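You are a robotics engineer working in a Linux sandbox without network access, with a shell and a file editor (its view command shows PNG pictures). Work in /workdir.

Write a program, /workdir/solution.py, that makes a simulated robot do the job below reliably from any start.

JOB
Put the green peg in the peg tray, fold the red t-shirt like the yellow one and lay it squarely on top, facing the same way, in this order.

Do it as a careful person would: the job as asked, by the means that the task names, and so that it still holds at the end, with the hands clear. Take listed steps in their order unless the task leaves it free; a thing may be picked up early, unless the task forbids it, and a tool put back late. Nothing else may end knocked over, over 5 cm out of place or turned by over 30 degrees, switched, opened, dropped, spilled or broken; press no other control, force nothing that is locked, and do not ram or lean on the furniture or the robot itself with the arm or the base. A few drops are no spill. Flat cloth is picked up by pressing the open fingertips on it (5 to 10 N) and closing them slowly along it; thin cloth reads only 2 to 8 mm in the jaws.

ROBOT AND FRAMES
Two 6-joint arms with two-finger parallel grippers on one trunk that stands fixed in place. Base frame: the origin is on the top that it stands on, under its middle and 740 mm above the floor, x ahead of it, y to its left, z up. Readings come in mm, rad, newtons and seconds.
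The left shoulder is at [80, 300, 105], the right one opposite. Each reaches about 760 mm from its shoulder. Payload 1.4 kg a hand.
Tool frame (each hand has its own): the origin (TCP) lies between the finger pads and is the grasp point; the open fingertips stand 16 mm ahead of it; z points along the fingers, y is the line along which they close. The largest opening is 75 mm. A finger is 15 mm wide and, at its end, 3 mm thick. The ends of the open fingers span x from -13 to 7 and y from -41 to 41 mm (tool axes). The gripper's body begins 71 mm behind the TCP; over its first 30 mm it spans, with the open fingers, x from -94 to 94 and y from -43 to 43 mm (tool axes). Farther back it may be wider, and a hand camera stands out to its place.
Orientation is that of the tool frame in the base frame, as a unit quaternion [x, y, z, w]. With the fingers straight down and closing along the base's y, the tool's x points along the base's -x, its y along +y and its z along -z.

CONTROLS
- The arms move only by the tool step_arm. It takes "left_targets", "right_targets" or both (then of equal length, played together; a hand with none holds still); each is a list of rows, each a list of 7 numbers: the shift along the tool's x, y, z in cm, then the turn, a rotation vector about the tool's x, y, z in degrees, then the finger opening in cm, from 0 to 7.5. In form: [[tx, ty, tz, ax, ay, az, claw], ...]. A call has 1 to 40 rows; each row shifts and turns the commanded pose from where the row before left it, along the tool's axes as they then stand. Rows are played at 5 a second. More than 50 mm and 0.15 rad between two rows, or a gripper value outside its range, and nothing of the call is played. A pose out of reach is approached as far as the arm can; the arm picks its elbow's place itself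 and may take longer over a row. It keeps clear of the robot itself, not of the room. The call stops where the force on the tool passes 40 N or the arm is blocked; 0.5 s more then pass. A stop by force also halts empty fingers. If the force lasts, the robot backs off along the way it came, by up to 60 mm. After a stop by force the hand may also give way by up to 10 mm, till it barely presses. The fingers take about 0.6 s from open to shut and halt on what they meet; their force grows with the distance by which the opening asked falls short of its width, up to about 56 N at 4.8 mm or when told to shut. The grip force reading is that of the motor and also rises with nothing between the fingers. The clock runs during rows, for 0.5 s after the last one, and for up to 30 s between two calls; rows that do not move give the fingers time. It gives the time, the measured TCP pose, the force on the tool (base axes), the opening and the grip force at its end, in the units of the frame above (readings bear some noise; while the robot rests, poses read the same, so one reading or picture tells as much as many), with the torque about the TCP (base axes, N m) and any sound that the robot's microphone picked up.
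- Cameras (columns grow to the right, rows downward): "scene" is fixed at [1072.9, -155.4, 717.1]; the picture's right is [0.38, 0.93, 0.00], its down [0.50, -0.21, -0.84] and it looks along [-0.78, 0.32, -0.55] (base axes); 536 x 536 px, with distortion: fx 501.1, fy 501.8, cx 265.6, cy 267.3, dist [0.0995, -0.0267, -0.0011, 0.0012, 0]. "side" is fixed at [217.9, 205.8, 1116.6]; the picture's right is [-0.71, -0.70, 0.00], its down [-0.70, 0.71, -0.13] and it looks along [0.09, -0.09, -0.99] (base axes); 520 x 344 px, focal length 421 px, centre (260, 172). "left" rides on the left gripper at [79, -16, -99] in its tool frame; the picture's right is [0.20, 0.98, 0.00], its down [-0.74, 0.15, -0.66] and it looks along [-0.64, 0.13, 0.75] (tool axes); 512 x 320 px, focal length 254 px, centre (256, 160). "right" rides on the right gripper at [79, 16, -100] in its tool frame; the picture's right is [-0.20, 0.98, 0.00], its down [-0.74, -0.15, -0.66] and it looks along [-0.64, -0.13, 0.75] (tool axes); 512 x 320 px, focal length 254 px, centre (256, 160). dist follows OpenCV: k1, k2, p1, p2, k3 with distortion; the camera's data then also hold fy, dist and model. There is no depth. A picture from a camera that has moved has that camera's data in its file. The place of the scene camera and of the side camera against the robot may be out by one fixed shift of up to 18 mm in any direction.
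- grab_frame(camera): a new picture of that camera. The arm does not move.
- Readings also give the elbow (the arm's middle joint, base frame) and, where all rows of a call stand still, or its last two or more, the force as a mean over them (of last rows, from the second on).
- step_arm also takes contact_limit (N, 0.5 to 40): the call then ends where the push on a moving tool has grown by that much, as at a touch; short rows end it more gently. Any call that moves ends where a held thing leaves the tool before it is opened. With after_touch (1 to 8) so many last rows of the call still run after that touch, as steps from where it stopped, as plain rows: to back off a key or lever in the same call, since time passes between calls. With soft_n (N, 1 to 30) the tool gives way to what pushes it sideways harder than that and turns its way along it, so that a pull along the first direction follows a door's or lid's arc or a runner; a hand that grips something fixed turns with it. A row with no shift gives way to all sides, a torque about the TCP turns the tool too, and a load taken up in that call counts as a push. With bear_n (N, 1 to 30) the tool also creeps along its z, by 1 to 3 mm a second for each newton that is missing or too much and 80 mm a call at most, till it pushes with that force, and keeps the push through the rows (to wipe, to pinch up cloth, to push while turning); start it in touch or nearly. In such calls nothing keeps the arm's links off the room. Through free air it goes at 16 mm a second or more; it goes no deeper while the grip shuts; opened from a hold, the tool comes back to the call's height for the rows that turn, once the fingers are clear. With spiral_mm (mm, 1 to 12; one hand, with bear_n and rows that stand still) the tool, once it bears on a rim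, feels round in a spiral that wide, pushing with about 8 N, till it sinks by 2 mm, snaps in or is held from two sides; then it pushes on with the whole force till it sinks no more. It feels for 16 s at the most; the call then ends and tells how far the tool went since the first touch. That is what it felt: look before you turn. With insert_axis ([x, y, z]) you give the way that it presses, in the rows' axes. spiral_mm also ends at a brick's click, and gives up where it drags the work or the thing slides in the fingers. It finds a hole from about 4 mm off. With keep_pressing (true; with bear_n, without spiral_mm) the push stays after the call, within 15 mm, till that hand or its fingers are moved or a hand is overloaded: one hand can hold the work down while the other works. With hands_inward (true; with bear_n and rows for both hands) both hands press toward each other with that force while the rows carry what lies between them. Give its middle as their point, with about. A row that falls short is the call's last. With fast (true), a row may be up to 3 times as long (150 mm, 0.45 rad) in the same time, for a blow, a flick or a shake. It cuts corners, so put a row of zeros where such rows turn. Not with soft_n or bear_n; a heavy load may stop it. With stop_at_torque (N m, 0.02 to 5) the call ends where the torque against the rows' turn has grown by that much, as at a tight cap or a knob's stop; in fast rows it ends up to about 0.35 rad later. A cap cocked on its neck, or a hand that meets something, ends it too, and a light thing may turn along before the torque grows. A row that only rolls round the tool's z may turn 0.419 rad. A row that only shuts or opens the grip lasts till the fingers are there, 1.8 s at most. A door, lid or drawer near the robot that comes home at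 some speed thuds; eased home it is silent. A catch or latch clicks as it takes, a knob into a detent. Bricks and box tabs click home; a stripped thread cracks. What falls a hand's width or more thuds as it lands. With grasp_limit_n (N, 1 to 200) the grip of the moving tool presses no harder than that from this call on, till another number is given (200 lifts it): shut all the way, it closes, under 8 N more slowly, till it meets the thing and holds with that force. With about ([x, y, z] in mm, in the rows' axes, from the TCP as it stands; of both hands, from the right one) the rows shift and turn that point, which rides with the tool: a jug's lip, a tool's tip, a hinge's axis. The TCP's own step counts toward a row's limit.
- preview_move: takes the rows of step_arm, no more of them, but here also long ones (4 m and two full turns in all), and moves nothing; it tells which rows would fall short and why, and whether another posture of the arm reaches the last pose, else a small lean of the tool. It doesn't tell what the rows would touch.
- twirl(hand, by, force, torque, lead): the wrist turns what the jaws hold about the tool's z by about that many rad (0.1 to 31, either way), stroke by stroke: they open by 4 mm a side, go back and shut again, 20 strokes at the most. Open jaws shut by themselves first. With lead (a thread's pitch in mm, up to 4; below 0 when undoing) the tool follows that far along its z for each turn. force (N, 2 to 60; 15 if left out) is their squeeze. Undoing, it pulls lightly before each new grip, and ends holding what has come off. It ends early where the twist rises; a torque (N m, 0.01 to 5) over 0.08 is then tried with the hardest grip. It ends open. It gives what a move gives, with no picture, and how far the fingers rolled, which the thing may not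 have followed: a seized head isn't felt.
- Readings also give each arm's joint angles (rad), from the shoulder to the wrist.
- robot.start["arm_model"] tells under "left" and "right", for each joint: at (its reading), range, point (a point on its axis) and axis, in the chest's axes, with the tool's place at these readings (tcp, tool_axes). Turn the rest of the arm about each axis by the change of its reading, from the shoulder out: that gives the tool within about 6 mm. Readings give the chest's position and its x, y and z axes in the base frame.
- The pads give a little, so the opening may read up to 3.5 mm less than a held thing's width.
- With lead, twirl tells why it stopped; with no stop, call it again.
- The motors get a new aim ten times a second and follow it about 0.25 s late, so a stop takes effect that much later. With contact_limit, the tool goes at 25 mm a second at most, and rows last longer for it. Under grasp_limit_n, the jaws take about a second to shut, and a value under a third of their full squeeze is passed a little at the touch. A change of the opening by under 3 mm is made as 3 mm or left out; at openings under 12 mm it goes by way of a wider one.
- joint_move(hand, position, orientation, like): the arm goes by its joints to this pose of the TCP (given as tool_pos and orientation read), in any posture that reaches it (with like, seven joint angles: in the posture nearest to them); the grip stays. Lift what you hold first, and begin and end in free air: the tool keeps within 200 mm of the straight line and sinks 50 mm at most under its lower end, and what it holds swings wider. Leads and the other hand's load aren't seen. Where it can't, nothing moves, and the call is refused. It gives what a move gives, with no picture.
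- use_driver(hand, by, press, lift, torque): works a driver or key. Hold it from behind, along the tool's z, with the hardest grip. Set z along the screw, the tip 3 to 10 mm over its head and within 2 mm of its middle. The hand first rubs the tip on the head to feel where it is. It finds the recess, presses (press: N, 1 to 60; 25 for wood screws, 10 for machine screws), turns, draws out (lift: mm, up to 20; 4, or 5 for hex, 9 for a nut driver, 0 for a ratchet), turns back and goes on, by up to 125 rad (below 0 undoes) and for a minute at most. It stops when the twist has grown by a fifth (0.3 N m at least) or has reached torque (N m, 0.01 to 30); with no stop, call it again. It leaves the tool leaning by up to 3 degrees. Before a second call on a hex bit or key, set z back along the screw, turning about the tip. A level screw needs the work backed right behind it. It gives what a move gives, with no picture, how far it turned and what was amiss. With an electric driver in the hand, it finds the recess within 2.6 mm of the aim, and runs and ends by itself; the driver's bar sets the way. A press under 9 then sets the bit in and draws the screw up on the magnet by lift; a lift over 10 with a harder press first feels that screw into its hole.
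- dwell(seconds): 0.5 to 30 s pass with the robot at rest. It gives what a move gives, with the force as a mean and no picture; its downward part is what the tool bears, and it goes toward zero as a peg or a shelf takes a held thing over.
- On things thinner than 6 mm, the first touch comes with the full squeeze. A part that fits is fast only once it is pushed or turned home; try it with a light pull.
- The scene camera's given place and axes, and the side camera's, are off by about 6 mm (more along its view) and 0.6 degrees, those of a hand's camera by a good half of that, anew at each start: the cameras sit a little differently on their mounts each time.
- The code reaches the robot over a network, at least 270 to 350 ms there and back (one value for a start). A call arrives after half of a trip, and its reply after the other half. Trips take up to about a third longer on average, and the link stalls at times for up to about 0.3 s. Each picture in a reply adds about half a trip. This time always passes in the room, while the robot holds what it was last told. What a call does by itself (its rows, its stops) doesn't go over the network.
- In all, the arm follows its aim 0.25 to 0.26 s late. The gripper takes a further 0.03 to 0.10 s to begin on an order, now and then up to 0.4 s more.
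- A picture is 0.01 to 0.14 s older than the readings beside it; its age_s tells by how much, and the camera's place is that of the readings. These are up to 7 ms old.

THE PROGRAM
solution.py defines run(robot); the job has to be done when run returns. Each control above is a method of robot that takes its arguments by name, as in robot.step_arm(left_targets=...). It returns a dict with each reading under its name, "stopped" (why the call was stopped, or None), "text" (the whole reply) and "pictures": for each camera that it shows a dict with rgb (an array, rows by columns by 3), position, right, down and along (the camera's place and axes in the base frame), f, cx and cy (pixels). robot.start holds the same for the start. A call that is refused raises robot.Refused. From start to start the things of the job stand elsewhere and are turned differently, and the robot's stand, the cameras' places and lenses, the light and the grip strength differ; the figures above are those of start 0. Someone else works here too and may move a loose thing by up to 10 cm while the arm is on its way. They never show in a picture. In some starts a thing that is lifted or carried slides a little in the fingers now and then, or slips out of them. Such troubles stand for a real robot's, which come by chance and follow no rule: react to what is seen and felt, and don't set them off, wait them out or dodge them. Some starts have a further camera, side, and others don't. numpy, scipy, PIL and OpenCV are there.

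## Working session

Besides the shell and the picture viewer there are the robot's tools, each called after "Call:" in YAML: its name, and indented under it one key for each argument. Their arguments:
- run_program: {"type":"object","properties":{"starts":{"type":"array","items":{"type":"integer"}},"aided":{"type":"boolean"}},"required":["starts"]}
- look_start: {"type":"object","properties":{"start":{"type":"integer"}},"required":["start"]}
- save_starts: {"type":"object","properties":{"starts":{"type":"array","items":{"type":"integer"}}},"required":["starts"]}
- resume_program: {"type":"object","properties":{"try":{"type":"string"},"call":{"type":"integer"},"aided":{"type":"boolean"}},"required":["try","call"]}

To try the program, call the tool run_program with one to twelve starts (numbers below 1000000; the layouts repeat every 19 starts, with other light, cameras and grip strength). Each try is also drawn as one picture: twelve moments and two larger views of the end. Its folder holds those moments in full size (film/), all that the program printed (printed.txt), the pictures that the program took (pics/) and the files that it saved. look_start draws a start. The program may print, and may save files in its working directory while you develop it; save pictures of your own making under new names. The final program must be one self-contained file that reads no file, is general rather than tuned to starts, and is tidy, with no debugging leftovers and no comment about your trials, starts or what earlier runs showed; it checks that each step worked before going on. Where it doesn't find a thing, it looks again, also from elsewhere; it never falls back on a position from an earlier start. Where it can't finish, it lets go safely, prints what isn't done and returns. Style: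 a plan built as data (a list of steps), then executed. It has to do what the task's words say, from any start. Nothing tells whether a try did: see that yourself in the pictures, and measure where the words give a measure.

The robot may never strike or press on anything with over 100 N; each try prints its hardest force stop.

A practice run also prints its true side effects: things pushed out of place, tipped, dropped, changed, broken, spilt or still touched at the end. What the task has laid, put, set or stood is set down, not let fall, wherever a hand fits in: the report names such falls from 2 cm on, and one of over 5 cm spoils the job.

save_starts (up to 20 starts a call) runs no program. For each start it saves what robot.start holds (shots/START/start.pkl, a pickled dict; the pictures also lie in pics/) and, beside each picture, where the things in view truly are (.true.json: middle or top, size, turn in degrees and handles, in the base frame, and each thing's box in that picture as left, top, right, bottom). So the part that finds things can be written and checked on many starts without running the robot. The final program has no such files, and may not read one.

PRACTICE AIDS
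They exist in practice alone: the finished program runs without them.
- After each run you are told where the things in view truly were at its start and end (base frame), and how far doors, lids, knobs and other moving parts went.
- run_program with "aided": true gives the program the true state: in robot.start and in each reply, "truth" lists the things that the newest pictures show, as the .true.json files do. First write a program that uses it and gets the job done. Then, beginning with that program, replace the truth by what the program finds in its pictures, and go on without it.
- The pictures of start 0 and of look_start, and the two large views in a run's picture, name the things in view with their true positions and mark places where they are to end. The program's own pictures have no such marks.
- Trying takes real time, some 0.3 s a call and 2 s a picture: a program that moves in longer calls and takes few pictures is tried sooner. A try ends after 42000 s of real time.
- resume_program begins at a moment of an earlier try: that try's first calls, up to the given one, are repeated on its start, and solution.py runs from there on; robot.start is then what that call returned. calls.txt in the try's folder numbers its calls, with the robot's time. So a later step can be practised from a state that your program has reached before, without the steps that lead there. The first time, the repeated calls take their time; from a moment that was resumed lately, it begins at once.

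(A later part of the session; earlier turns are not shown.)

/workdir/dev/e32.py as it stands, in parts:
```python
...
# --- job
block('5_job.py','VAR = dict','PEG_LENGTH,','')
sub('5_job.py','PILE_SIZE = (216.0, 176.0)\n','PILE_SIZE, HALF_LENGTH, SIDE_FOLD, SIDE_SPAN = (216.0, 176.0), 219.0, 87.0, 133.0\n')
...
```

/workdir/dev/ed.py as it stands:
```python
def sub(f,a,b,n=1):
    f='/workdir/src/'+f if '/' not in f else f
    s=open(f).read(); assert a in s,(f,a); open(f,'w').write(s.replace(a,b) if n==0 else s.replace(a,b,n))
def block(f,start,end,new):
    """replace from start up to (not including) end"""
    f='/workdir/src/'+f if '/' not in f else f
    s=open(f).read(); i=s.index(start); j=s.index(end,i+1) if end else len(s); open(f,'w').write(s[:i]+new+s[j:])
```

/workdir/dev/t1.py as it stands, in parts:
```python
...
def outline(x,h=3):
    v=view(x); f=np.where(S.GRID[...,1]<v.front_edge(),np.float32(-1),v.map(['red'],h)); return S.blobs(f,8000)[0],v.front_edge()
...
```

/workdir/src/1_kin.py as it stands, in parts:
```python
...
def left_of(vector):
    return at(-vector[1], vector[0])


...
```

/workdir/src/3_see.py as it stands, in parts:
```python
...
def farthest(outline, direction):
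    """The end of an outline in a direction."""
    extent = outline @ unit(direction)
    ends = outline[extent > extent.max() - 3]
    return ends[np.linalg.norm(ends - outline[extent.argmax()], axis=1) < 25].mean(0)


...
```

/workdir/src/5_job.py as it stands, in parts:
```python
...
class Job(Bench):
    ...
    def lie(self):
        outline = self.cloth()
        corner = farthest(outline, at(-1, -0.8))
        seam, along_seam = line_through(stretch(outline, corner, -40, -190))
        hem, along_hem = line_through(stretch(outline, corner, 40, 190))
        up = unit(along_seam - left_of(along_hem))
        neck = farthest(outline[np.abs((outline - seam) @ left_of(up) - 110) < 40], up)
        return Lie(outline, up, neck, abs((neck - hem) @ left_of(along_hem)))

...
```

View /workdir/dev/o0.png

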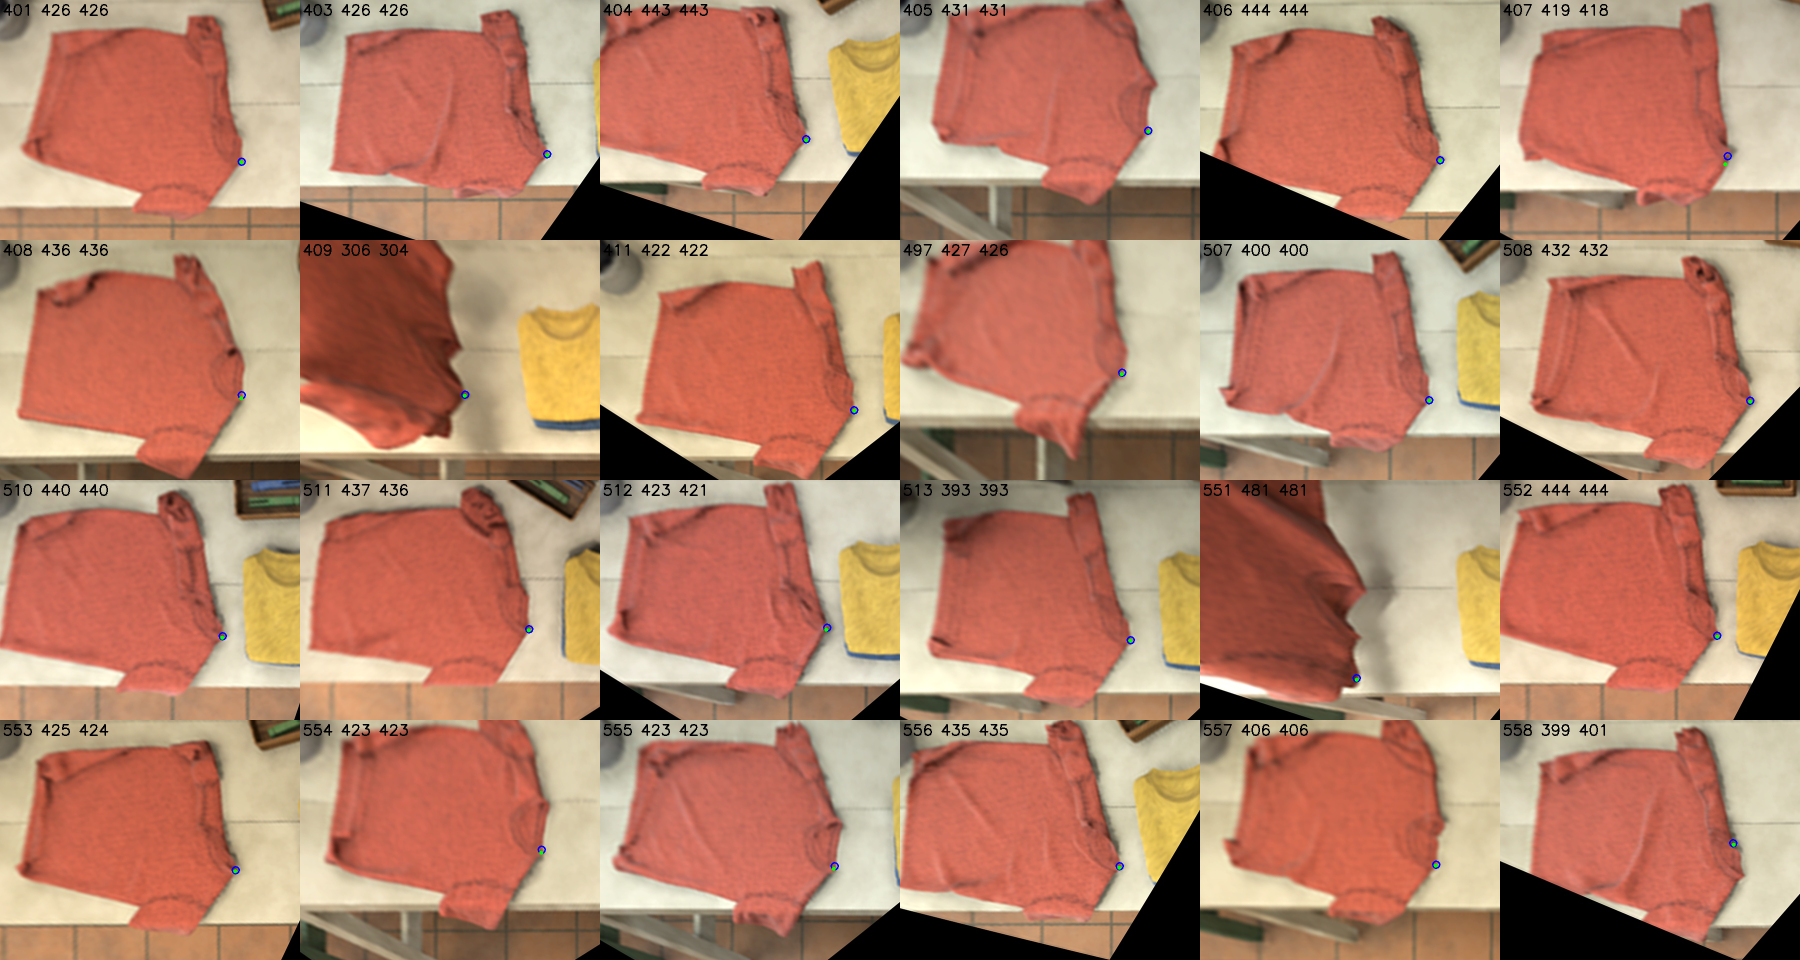

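View /workdir/dev/o1.png

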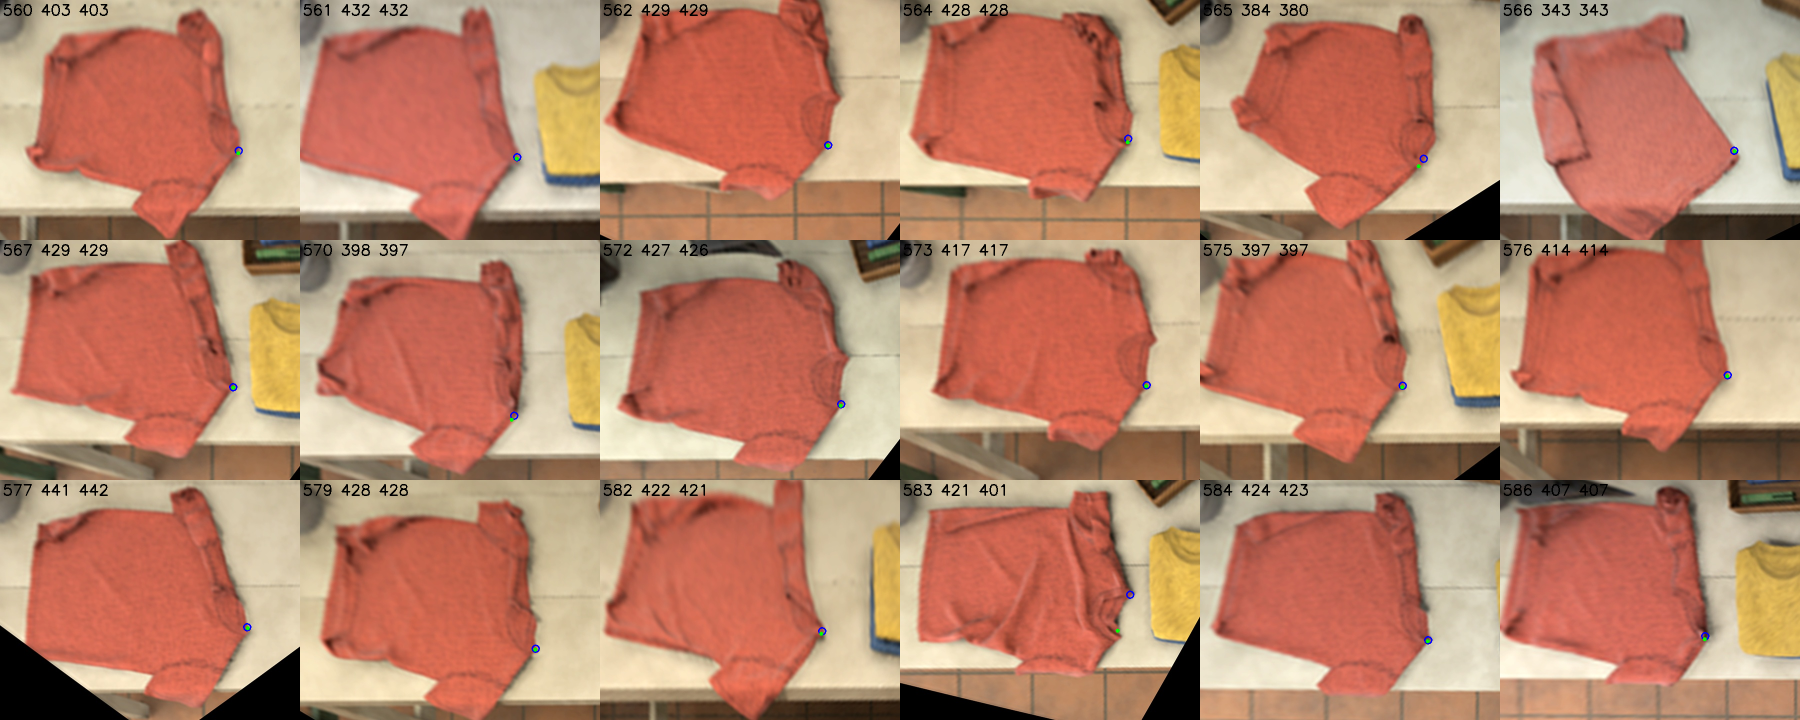

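```bash
cd /workdir; python3 - <<'EOF'
import sys; sys.path.insert(0,'dev')
from ed import *
sub('5_job.py',"neck = farthest(outline[np.abs((outline - seam) @ left_of(up) - 110) < 40], up)","neck = farthest(outline[np.abs((outline - seam) @ left_of(up) - 105) < 45], up - 0.25 * left_of(up))")
EOF
cat dev/r49.py; ls runs | tail -8; for d in runs/049*; do echo $d; cut -c1-260 $d/log.txt | tail -40; done; cat dev/r44.py dev/resume.py dev/r48.py dev/r21.py
```

```text
def run(robot):
    n = layout(robot); job = Job(robot); arms = job.arms
    log('VARIANT', n)
    K = ('folded yellow t-shirt', 'folded blue t-shirt')
    DBG['truth'].update({t['name']: t for t in robot.start['truth'] if 'centre' in t})
    def slabs():
        for cam in ('side', 'scene', 'left'):
            T = {t['name']: t for t in robot.grab_frame(camera=cam)['truth'] if 'centre' in t}
            DBG['truth'].update(T)
            if all(k in T for k in K): break
        return [TO_TABLE @ DBG['truth'][k]['centre'] for k in K]
    def box(): 
        t = DBG['truth'][K[0]]; return Box(TO_TABLE @ t['centre'] * FLAT + 39 * UP, math.radians(t['yaw'] + 45), PILE_SIZE)
    job.look(); job.peg_in_tray()
    job.home = home = box()
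    def draw(force, ahead, inward, name):
        pile = box(); goal = at(410, job.edge + 160); way = unit((goal - pile.centre) * FLAT)
        top, turn = PILE_TOP * UP + inward * INWARD, np.clip(math.radians(88) - pile.angle, -0.25, 0.25)
        places = stages(pile.centre * FLAT + top + ahead * turned(-turn) @ way, goal * FLAT + top + (27 + ahead) * way)
        posture, spots = job.stance({"left": Pinch(places[0], left_of(unit((places.mean(0) - FOOT["left"]) * FLAT)))})
        postures = arms.through(posture, [{"left": gripping(place, turned(part) @ spots["left"].closing)}
                                          for place, part in zip(places, np.linspace(0, turn, len(places)))])[0]
        job.touch(posture, 0, force)
        y, b = slabs(); out = []; rel0 = (y - b)[0]; f0 = arms.reading['left_wrist_force'][2]; z0 = arms.pose('left')[0][2]
        for one in postures[1:4]:
            arms.move([Leg([pressing(one, force)], 0, 14, rows) for rows in (1, 3)])
            y1, b1 = slabs(); out.append((round((y1 - y) @ way), round((y1 - y - b1 + b) @ way), round(arms.reading['left_wrist_force'][2]))); y, b = y1, b1
            if abs((y - b)[0]) > 25: break
        arms.move([Leg([arms.shifted(arms.posture(["left"]), 25 * UP)], 0, 14), Leg([arms.raised(one, 90)], 0)])
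        y1, b1 = slabs()
        log('TRIAL', name, 'u %d' % pile.centre[0], 'z0 %d f0 %.1f' % (z0, f0), 'rel0 %d' % rel0, out)
        return (y1 - b1)[0]
    t0 = time.time()
    for k in range(8):
        try:
            rel = draw(14, 42, -11, 'in')
            job.pile = box(); job.push_pile(); y, b = slabs(); arms.boxes = [job.tray]
            log('TRIAL push rel %d -> %d' % (rel, (y - b)[0]), (y - home.centre).round()[:2], round(math.degrees(box().angle - home.angle)))
            if abs((y - b)[0]) > 45: break
        except Setback as e:
            log('SETBACK', e); job.let_go(); slabs()
        if time.time() - t0 > 420: break
048_start2
048_start3
048_start580
048_start7
049_start3
049_start557
049_start576
049_start7
runs/049_start3
[73.2s real 374] put_peg rows 4  ['stops so far: 2']
     left at [ 585.2 -199.1   -0.7] err [-5.6 -0.4 -0.1] jerr [-0.6 -0.3  0.5  0.4  0.1  0.2] tilt 13 open 71.9 F [-11.2  -3.4   4.3]
[74.7s real 385] put_peg rows 3  ['stops so far: 2']
     left at [ 622.3 -195.5   -0.3] err [-5.6 -0.3  0.4] jerr [-0.6 -0.1  0.1  1.   0.3  0.5] tilt 15 open 71.9 F [-10.7  -1.5   0.8]
[76.3s real 395] put_peg rows 3  ['stops so far: 2']
     left at [ 658.1 -194.6    0.1] err [-7.6  0.3  1.3] jerr [-0.7 -0.6  0.9  0.9  0.3 -0.2] tilt 18 open 72.2 F [-10.6  -1.6   1.2]
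[78.7s real 409] put_peg rows 7  ['stops so far: 2']
     left at [ 631.3 -197.3  135.3] err [2.7 3.1 5.3] jerr [ 0.1  0.6 -1.7  1.3  1.3 -0.6] tilt 32 open 71.9 F [-0.3  0.7 -1.6]
TRIAL push rel -7 -> 3 [-14.   6.] 22
   STANCE put_peg left [ 709.2 -183.5   42. ] tilt 31 off 1 slant 0.0
[84.4s real 429] put_peg rows 21  ['stops so far: 2']
     left at [ 712.2 -175.6   81.1] err [ 3.   7.9 -5.9] jerr [0.  0.1 0.6 0.2 2.2 1.5] tilt 33 open 0.0 F [-8.5 -0.3 -1.2]
[88.7s real 449] put_peg rows 17  ['stops so far: 2']
     left at [ 715.6 -177.    35. ] err [ 36.  -18.1  48.6] jerr [ 0.1 -3.5 -1.6 -6.2  1.6  0.4] tilt 30 open 0.0 F [ 4.9  1.7 14. ]
[91.3s real 467] put_peg rows 6  ['stops so far: 2']
     left at [ 712.9 -178.7   34.6] err [ 72.6 -22.9  48.1] jerr [  1.4  -2.8  -2.  -13.    4.3   0.4] tilt 29 open 0.0 F [ 6.2  3.4 11.2]
[94.1s real 485] put_peg rows 7  ['stops so far: 2']
     left at [ 672.6 -180.7   33.4] err [ 68.4 -24.3  45.7] jerr [  1.8  -3.4  -2.3 -11.5   3.4   0.8] tilt 23 open 0.0 F [ 5.8  4.7 13.4]
[96.7s real 503] put_peg rows 6  ['stops so far: 2']
     left at [ 631.6 -184.4   32.9] err [ 58.7 -21.8  37.7] jerr [ 1.6 -3.4 -1.9 -9.6  3.8  1. ] tilt 17 open 0.0 F [ 8.2  5.2 15.9]
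[100.3s real 528] put_peg rows 11  ['stops so far: 2']
     left at [ 589.1 -176.1   88.7] err [ 2.6  0.2 -1.3] jerr [ 0.1  0.4 -0.3 -0.2  0.4 -0.3] tilt 15 open 0.0 F [-0.5  0.3 -1.2]
TRIAL in u 750 z0 34 f0 14.0 rel0 2 [(0, 0, 11), (39, -1, 13), (41, 0, 16)]
[105.8s real 545] put_peg rows 20  ['stops so far: 2']
     left at [ 529.5 -183.9   37.8] err [ 4.1  3.3 -7.2] jerr [ 0.1  1.4 -0.2 -0.   1.5 -0.4] tilt 19 open 71.9 F [0.5 0.4 1.5]
[108.9s real 562] put_peg rows 11  ['stops so far: 2']
     left at [ 525.1 -186.    -1.8] err [ 9.6 -6.1 14.2] jerr [ 0.2 -1.1 -0.8 -0.7  1.5  0.4] tilt 17 open 71.9 F [-1.1 -2.3  9.8]
[110.5s real 584] put_peg rows 4  ['stops so far: 2']
     left at [ 523.  -189.2   -0.7] err [-2.7  7.5  0.1] jerr [ 0.2  0.3 -1.   2.9 -0.4 -1. ] tilt 16 open 71.9 F [-7.6  4.3  2.6]
[112.4s real 592] put_peg rows 5  ['stops so far: 2']
     left at [ 563.7 -194.4    0.4] err [ 3.8 -3.4  1.3] jerr [-0.2  0.7 -1.  -0.2  1.1 -0.2] tilt 21 open 71.9 F [-10.4  -9.8  14.7]
[113.9s real 602] put_peg rows 3  ['stops so far: 2']
     left at [ 599.2 -188.6    0.1] err [4.4 3.5 2.1] jerr [ 0.1  0.3 -0.5  0.5  1.6  0.2] tilt 22 open 71.9 F [-7.3  1.3  0.5]
[115.4s real 613] put_peg rows 3  ['stops so far: 2']
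     left at [ 632.4 -189.2   -0.2] err [2.5 3.4 2.6] jerr [ 0.3 -0.  -0.4  0.8  0.6  0.3] tilt 22 open 71.9 F [-9.1  0.6  0.6]
[117.0s real 624] put_peg rows 3  ['stops so far: 2']
     left at [ 662.8 -193.5    0.5] err [-2.5 -0.4  3.9] jerr [-0.1 -0.5 -0.1  0.6 -0.5 -0.4] tilt 21 open 71.9 F [-10.3   0.6   1.2]
[119.0s real 636] put_peg rows 6  ['stops so far: 2']
     left at [ 640.1 -194.8  135.7] err [ 7.3 -1.9  5.7] jerr [ 0.2  1.  -2.2 -0.1  1.2 -0.2] tilt 30 open 71.9 F [ 0.1  1.7 -0.8]
TRIAL push rel 2 -> 0 [-18.  18.] 22
runs/049_start557
[20.1s real 71] put_peg rows 18  
     left at [ 726.4 -184.4   92.3] err [2.5 0.2 5.3] jerr [-0.3 -0.2 -0.6  0.1  1.3  0.4] tilt 38 open 0.0 F [-10.8  -1.6  -3. ]
[24.3s real 94] put_peg rows 17  
     left at [ 728.5 -181.9   38. ] err [ 34.2 -21.3  51.7] jerr [-0.  -3.4 -1.7 -6.3  0.8  0.4] tilt 33 open 0.0 F [ 6.1  0.9 13.2]
[27.4s real 114] put_peg rows 6 stopped in row 6 (left hand): the arm was blocked (hand on something outside); the commanded pose is now the measured one ['stops so far: 1', 'stopped in row 6 (left hand): the arm was blocked (hand on something outside); the co
     left at [ 722.1 -183.1   41.9] err [ 65.4 -23.7  55.4] jerr [  0.9  -2.9  -2.9 -11.2   3.7   0.9] tilt 32 open 0.0 F [-2.  -0.4  4.2]
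SETBACK stopped in row 6 (left hand): the arm was blocked (hand on something outside); the commanded pose is now the measured one
[29.5s real 129] put_peg rows 6  ['stops so far: 1']
     left at [ 716.9 -186.3  104.6] err [ -5.2  -3.2 -10.4] jerr [-0.1  0.7  0.6  0.1 -1.4 -0.1] tilt 37 open 40.0 F [-1.3 -1.4 -2.7]
   STANCE put_peg left [ 706.  -195.2   42. ] tilt 32 off 1 slant 0.0
[32.2s real 140] put_peg rows 5  ['stops so far: 1']
     left at [ 709.9 -187.8   91.6] err [3.9 7.5 4.6] jerr [-0.1 -0.5 -0.3  0.7  2.9  0.7] tilt 35 open 0.0 F [-12.5  -1.2  -3.8]
[36.5s real 162] put_peg rows 17  ['stops so far: 1']
     left at [ 713.3 -187.5   38.1] err [ 36.4 -17.4  51.7] jerr [ 0.2 -3.5 -2.  -5.7  2.   0.2] tilt 31 open 0.0 F [ 3.1  0.8 10.3]
[39.2s real 184] put_peg rows 7  ['stops so far: 1']
     left at [ 697.2 -190.4   36.7] err [ 59.6 -22.5  50.2] jerr [ 1.6 -2.7 -3.2 -9.5  1.8  0.4] tilt 28 open 0.0 F [1.3 3.8 9.4]
[41.8s real 202] put_peg rows 6  ['stops so far: 1']
     left at [ 663.5 -193.7   35.5] err [ 63.1 -25.9  49.5] jerr [ 1.8 -3.1 -3.6 -9.6  2.4  1. ] tilt 23 open 0.0 F [ 5.8  4.7 12.8]
[44.4s real 234] put_peg rows 6  ['stops so far: 1']
     left at [ 626.3 -196.5   35. ] err [ 57.8 -22.3  41.8] jerr [ 1.8 -3.2 -3.1 -8.3  3.3  1.2] tilt 18 open 0.0 F [ 5.7  5.7 13.5]
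[47.7s real 305] put_peg rows 10  ['stops so far: 1']
     left at [ 585.7 -191.6   87.7] err [ 1.4 -0.2 -2.3] jerr [ 0.1  0.5 -0.4  0.   0.2 -0.2] tilt 17 open 0.0 F [ 0.1 -0.2 -2.8]
TRIAL in u 746 z0 38 f0 10.3 rel0 8 [(14, 1, 9), (33, 0, 13), (37, -1, 14)]
[53.4s real 356] put_peg rows 21  ['stops so far: 1']
     left at [ 526.2 -208.2   45.3] err [ 4.4 -4.7  0.3] jerr [ 0.4  0.5 -1.  -0.6 -0.6 -0.3] tilt 12 open 72.0 F [0.1 0.3 1.9]
[56.2s real 472] put_peg rows 10  ['stops so far: 1']
     left at [ 526.4 -199.4    1. ] err [13.4 -2.4 16.3] jerr [ 0.2 -1.  -0.9 -0.2  3.3  0.5] tilt 14 open 71.9 F [ 0.4 -0.6  7. ]
[57.9s real 535] put_peg rows 4  ['stops so far: 1']
     left at [ 523.9 -200.7    4.7] err [2.  2.8 2.7] jerr [ 0.1  0.2 -0.8  1.2  0.7 -0.4] tilt 13 open 72.0 F [-0.6  0.5  0.3]
[59.8s real 605] put_peg rows 4  ['stops so far: 1']
     left at [ 558.2 -199.9    1.6] err [ 0.8 -2.8 -0.4] jerr [ 0.1  0.4 -0.8  0.1 -0.6 -0.5] tilt 12 open 72.0 F [-5.9 -0.1  0.1]
[61.5s real 664] put_peg rows 4  ['stops so far: 1']
     left at [ 594.2 -184.7    3.7] err [1.3 6.9 1.4] jerr [ 0.2 -0.  -0.1  1.3  1.   0.1] tilt 16 open 72.0 F [-8.5  0.4 -0.7]
[63.0s real 709] put_peg rows 3  ['stops so far: 1']
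     left at [ 630.3 -182.3    3. ] err [1.  8.  2.2] jerr [ 0.1 -0.3  0.4  1.   1.6  0.2] tilt 18 open 72.0 F [-9.2  0.  -1.3]
[64.5s real 720] put_peg rows 3  ['stops so far: 1']
     left at [ 662.7 -188.     1.6] err [-3.2  1.   1.8] jerr [ 0.  -0.4 -0.   0.9 -0.7  0.2] tilt 18 open 72.0 F [-10.1  -0.3  -0.2]
[66.6s real 731] put_peg rows 6  ['stops so far: 1']
     left at [ 636.3 -191.8  136.4] err [ 3.4 -0.1  6.4] jerr [-0.2  0.3 -1.2  0.2  1.6 -0.7] tilt 29 open 72.0 F [-0.6  0.9 -0.7]
TRIAL push rel 7 -> 6 [-6.  6.] 8
runs/049_start576
   wrist left [-0.6 -1.1  0.3]
   wrist right [-3.  -0.8 -0.5]
[13.4s real 44] put_peg rows 28  
     left at [483.5 307.7 241.2] err [6.1 1.3 8.3] jerr [-0.2 -0.6  0.  -2.1 -0.6  1. ] tilt 48 open 74.9 F [1.2 0.2 4.1]
     right at [-130.5 -537.   250.5] err [4.9 0.1 4.9] jerr [ 0.3 -0.6 -0.1 -0.5  0.9  0.8] tilt 47 open 74.9 F [2.4 0.4 4.1]
   truth [[454, -96, 1], [391, -120, 1], [351, -135, 5], [528, -60, 1]] neck [331, -93, 1] open 0.24 top 73.0
   blind side -1.08
   blind scene -1.058
   truth [[454, -96, 1], [391, -120, 1], [351, -135, 5], [528, -60, 1]] neck [331, -93, 1] open 0.24 top 73.0
   box ('brown', 'blue', 'green') Box(centre=array([720., 140.,  30.]), angle=np.float64(-0.5300215211992433), size=(150.0, 85.0))
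   pile [ 756. -154.   39.] 98 true [([765, -165, 31], 98.0), ([757, -165, 10], 95.0)]
   STANCE put_peg left [ 723.7 -183.5   42. ] tilt 33 off 1 slant 0.0
[20.2s real 70] put_peg rows 18  
     left at [ 724.2 -183.6   88.6] err [ 0.5 -0.1  1.6] jerr [-0.5 -0.6  0.8 -0.7  1.5  0.3] tilt 37 open 0.0 F [-6.7 -2.2 -1.6]
[24.3s real 91] put_peg rows 16  
     left at [ 721.1 -178.5   37.4] err [ 27.1 -18.9  51. ] jerr [-0.1 -3.7 -1.8 -4.5  0.3  0.3] tilt 32 open 0.0 F [ 1.2 -0.8 12.1]
[26.8s real 109] put_peg rows 6  
     left at [ 716.9 -180.    36.1] err [ 60.5 -22.7  49.6] jerr [  1.   -2.9  -2.1 -10.8   2.8   0.6] tilt 30 open 0.0 F [ 3.2  2.1 11.4]
[29.5s real 130] put_peg rows 7  
     left at [ 685.8 -183.9   35.3] err [ 65.2 -27.2  49. ] jerr [  1.5  -3.1  -2.9 -11.    2.1   1.5] tilt 26 open 0.0 F [ 4.6  5.1 12.9]
[32.1s real 149] put_peg rows 6  
     left at [ 648.1 -189.    34.6] err [ 58.4 -27.7  43.6] jerr [ 1.4 -3.4 -2.6 -9.8  2.3  1.5] tilt 20 open 0.0 F [ 8.5  4.6 14.3]
[35.2s real 174] put_peg rows 9  
     left at [ 607.9 -184.    85.4] err [-0.9 -3.5 -4.6] jerr [ 0.   0.3  0.5 -0.8 -1.  -0. ] tilt 19 open 0.0 F [-0.4 -0.6 -1.6]
TRIAL in u 765 z0 37 f0 12.1 rel0 7 [(1, 1, 11), (30, -1, 13), (37, 0, 14)]
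[40.9s real 217] put_peg rows 21  
     left at [ 559.8 -189.7   46.5] err [ 6.5 -1.9  1.5] jerr [ 0.1 -0.4  1.  -2.3  1.3  0.3] tilt 17 open 72.4 F [-0.7 -0.1  3. ]
[43.8s real 326] put_peg rows 10  
     left at [ 549.2 -192.3   -0.1] err [  6.1 -11.3  16.3] jerr [-0.1 -1.4 -1.  -1.   0.2  0.4] tilt 14 open 72.4 F [-1.2 -0.2  7. ]
[45.2s real 387] put_peg rows 3  
     left at [ 553.7 -190.3    1.4] err [-0.   2.8  0.6] jerr [-0.1 -0.2  0.4  0.2  0.7  0.1] tilt 16 open 72.4 F [-6.1  2.7  0.9]
[46.7s real 448] put_peg rows 3  
     left at [ 587.3 -184.5    1.3] err [-3.1  2.8  0.5] jerr [-0.3 -0.2  0.3  0.7  0.5 -0.2] tilt 17 open 72.4 F [-8.4  0.5 -0.3]
[48.2s real 499] put_peg rows 3  
     left at [ 623.1 -187.     1.1] err [-4.8  1.2  0.6] jerr [-0.5 -0.8  1.3 -0.2  0.4  0.1] tilt 19 open 72.4 F [-9.2  0.3  0.8]
[49.7s real 525] put_peg rows 3  
     left at [ 663.3 -188.7    1. ] err [-2.4 -0.3  0.7] jerr [-0.4 -0.6  1.2 -0.6  0.7  0.2] tilt 20 open 72.4 F [-10.5   0.5   0.4]
[51.9s real 535] put_peg rows 6  
     left at [ 637.2 -188.6  131.6] err [3.8 2.  1.6] jerr [ 0.3 -0.3  0.7 -0.9  0.7  0.1] tilt 29 open 72.4 F [-1.9  1.1 -2.9]
TRIAL push rel 7 -> 7 [-1.  8.] 8
runs/049_start7
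     left at [ 703.7 -249.7   91.4] err [5.8 6.1 4.4] jerr [-0.  -0.8  0.6 -0.3  2.6  0.6] tilt 43 open 0.0 F [-4.7 -1.4  0.5]
[47.5s real 228] put_peg rows 18  ['stops so far: 2']
     left at [ 698.4 -247.3   34.1] err [ 26.  -17.5  48.1] jerr [-0.  -3.5 -0.6 -5.4  1.5  0. ] tilt 37 open 0.0 F [ 3.3 -0.3 12.8]
[50.4s real 251] put_peg rows 6 stopped in row 6 (left hand): the arm was blocked (hand on something outside); the commanded pose is now the measured one ['stops so far: 3', 'stopped in row 6 (left hand): the arm was blocked (hand on something outside); the co
     left at [ 698.8 -248.8   38.3] err [ 66.1 -23.7  52. ] jerr [  1.4  -2.7  -1.1 -12.8   4.5   1. ] tilt 37 open 0.0 F [-0.9 -1.2  2.7]
SETBACK stopped in row 6 (left hand): the arm was blocked (hand on something outside); the commanded pose is now the measured one
[52.4s real 264] put_peg rows 6  ['stops so far: 3']
     left at [ 694.8 -249.1  102.1] err [ -4.   -0.2 -12.9] jerr [ 0.1  0.8  0.7  0.2 -1.4  0.3] tilt 42 open 40.3 F [-0.6 -0.9 -2.3]
   STANCE put_peg left [ 689.3 -263.2   42. ] tilt 38 off 1 slant 0.0
[54.7s real 275] put_peg rows 5  ['stops so far: 3']
     left at [ 694.3 -257.4   83.8] err [ 5.   5.8 -3.2] jerr [ 0.   0.4 -0.5  0.6  2.2  0.7] tilt 41 open 0.0 F [-8.4 -0.4 -2.3]
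[58.7s real 297] put_peg rows 16  ['stops so far: 3']
     left at [ 690.1 -256.3   35. ] err [ 26.1 -19.7  49.1] jerr [-0.1 -2.5 -2.9 -3.9  1.5 -0.2] tilt 37 open 0.0 F [ 2.5  0.6 11.3]
[61.1s real 316] put_peg rows 6  ['stops so far: 3']
     left at [ 686.3 -256.9   34.2] err [ 60.9 -25.8  47.8] jerr [  1.1  -1.5  -3.1 -10.6   4.2   0.9] tilt 35 open 0.0 F [ 7.3  2.5 10.5]
[64.2s real 339] put_peg rows 7 stopped in row 7 (left hand): the arm was blocked (hand on something outside); the commanded pose is now the measured one ['stops so far: 4', 'stopped in row 7 (left hand): the arm was blocked (hand on something outside); the co
     left at [ 652.7 -258.7   38.1] err [ 64.8 -32.   51.6] jerr [  1.7  -1.7  -4.5 -10.2   3.2   0.5] tilt 31 open 0.0 F [0.5 0.2 3.7]
SETBACK stopped in row 7 (left hand): the arm was blocked (hand on something outside); the commanded pose is now the measured one
[66.2s real 354] put_peg rows 6  ['stops so far: 4']
     left at [ 649.2 -262.7  108. ] err [-3.5 -4.  -7. ] jerr [-0.   2.1 -2.8  2.1 -1.6  0.1] tilt 37 open 40.2 F [ 0.3 -0.9 -2.6]
   STANCE put_peg left [ 640.1 -273.    42. ] tilt 33 off 1 slant 0.0
[68.5s real 363] put_peg rows 5  ['stops so far: 4']
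     left at [ 647.3 -266.7   86.1] err [ 7.2  6.3 -0.9] jerr [ 0.1 -0.2  0.4 -0.3  2.5  0.6] tilt 36 open 0.0 F [-5.7  1.2  1. ]
[72.9s real 387] put_peg rows 18  ['stops so far: 4']
     left at [ 649.1 -266.8   33.9] err [ 33.3 -23.3  47.6] jerr [ 0.3 -3.9  0.1 -7.8  1.8  0.3] tilt 33 open 0.0 F [ 4.2  0.4 12.9]
[76.0s real 410] put_peg rows 7 stopped in row 7 (left hand): the arm was blocked (hand on something outside); the commanded pose is now the measured one ['stops so far: 5', 'stopped in row 7 (left hand): the arm was blocked (hand on something outside); the co
     left at [ 650.3 -269.2   38.2] err [ 70.8 -32.3  51.7] jerr [  2.5  -3.3  -0.7 -14.2   2.5   0.4] tilt 33 open 0.0 F [-1.2  0.8  3. ]
SETBACK stopped in row 7 (left hand): the arm was blocked (hand on something outside); the commanded pose is now the measured one
[78.0s real 424] put_peg rows 6  ['stops so far: 5']
     left at [ 646.2 -270.1  105.9] err [-4.1 -0.8 -9.1] jerr [ 0.1  1.1 -0.5  1.  -1.4  0.2] tilt 38 open 39.5 F [-1.4  0.4 -2.1]
   STANCE put_peg left [ 629.3 -279.4   42. ] tilt 32 off 1 slant 0.0
[80.3s real 433] put_peg rows 5  ['stops so far: 5']
     left at [ 637.4 -274.    84.8] err [ 8.1  5.4 -2.2] jerr [ 0.2  0.5 -0.6  0.2  2.2  0.6] tilt 36 open 0.0 F [-5.7  0.6 -0.9]
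[84.5s real 454] put_peg rows 17  ['stops so far: 5']
     left at [ 636.5 -274.8   34.5] err [ 31.  -25.5  48.1] jerr [ 0.1 -3.1 -1.8 -6.2  1.7  0.2] tilt 32 open 0.0 F [ 3.4 -0.5 11.6]
[87.6s real 473] put_peg rows 7 stopped in row 7 (left hand): the arm was blocked (hand on something outside); the commanded pose is now the measured one ['stops so far: 6', 'stopped in row 7 (left hand): the arm was blocked (hand on something outside); the co
     left at [ 637.  -277.1   38.3] err [ 71.2 -36.2  51.8] jerr [  2.4  -2.5  -2.7 -13.1   2.8   0.3] tilt 32 open 0.0 F [-0.2  0.5  3.1]
SETBACK stopped in row 7 (left hand): the arm was blocked (hand on something outside); the commanded pose is now the measured one
[89.6s real 484] put_peg rows 6  ['stops so far: 6']
     left at [ 632.1 -278.6  106.3] err [-4.9 -1.5 -8.7] jerr [ 0.   0.6  0.3  0.3 -1.6  0.1] tilt 38 open 40.1 F [ 0.1 -0.6 -1.2]


def run(robot):
    job = Job(Resumed(robot)); job.arms.offsets = job.arms.offsets
    job.get_bearings = lambda: None
    job.look(); job.peg_in_tray()
    try: job.put_peg()
    except Setback as e: log('SETBACK', e, job.arms.reading['text'][-700:])


class Resumed:
    """a robot whose start has all the pictures"""
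    def __init__(s, robot):
        s.__dict__['r'] = robot; pics = {}
        for c in ('scene', 'side', 'left', 'right'):
            rep = robot.grab_frame(camera=c); pics[c] = rep['pictures'][c]
        s.__dict__['start'] = dict(robot.dwell(seconds=0.5), pictures=pics)
    def __getattr__(s, n): return getattr(s.r, n)

FORCE = {0: 36, 1: 36, 2: -36, 3: -36, 7: 36, 10: -36, 13: 36, 16: -36}
def note(job, r):
    t, p = DBG['truth']['peg tray'], DBG['truth']['green peg']
    F = turned(math.radians(t['yaw'])); b = (np.array(DBG['truth']['blue peg']['centre']) - t['centre']) @ F
    log('   NOTE peg', (np.array(p['centre']) - t['centre']) @ F * (1, -np.sign(b[1]), 1), 'blue', b, 'tray', t['centre'], 'offset', job.offset)
wrap(Job, 'green_at_tray', note)
def run(robot):
    f = FORCE.get(layout(robot))
    if f and robot.start['truth'][0]['centre'] != 0 and not DBG.get('plain'):
        inner = Job.hold_on
        Job.hold_on = lambda s, peg: inner(s, peg) if s.goes else peg.centre - 8 * UP + f * toward(peg.angle) * np.sign(toward(peg.angle) @ (peg.centre - FOOT['left']))
    del PLAN[1:]
    execute(Job(robot))
def run(robot):
    n = layout(robot); job = Job(robot)
    DBG['scene']=('lay_on_pile','return_pile')
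    def slabs(s, r, *a):
        T = {t['name']: t for t in robot.grab_frame(camera='side')['truth'] if 'centre' in t}
        with open('snaps.txt', 'a') as f: builtins.print(repr(('slab', ('side',), {})), file=f)
        with open('states.pkl', 'ab') as f: pickle.dump(('slab', 'side', DBG['n'], {k: v for k, v in s.arms.reading.items() if k != 'pictures'}, s.offset, s.whites, s.edge), f)
        DBG['n'] += 1; DBG['truth'].update(T)
        log('   SLAB', [(n[7:-8], tt(T[n]['centre']), T[n]['yaw'] + 45) for n in ('folded yellow t-shirt', 'folded blue t-shirt') if n in T])
    if 'truth' in robot.start and hasattr(robot, 'twirl'):
        wrap(Job, 'draw_pile', slabs); wrap(Job, 'push_pile', slabs)
        wrap(Bench, 'touch', None, lambda s, posture, *a: log('   touch', {h: pose_of(h, q)[0] for h, q in posture.items()}))
    log('VARIANT',n,job.fixed); execute(job)
```

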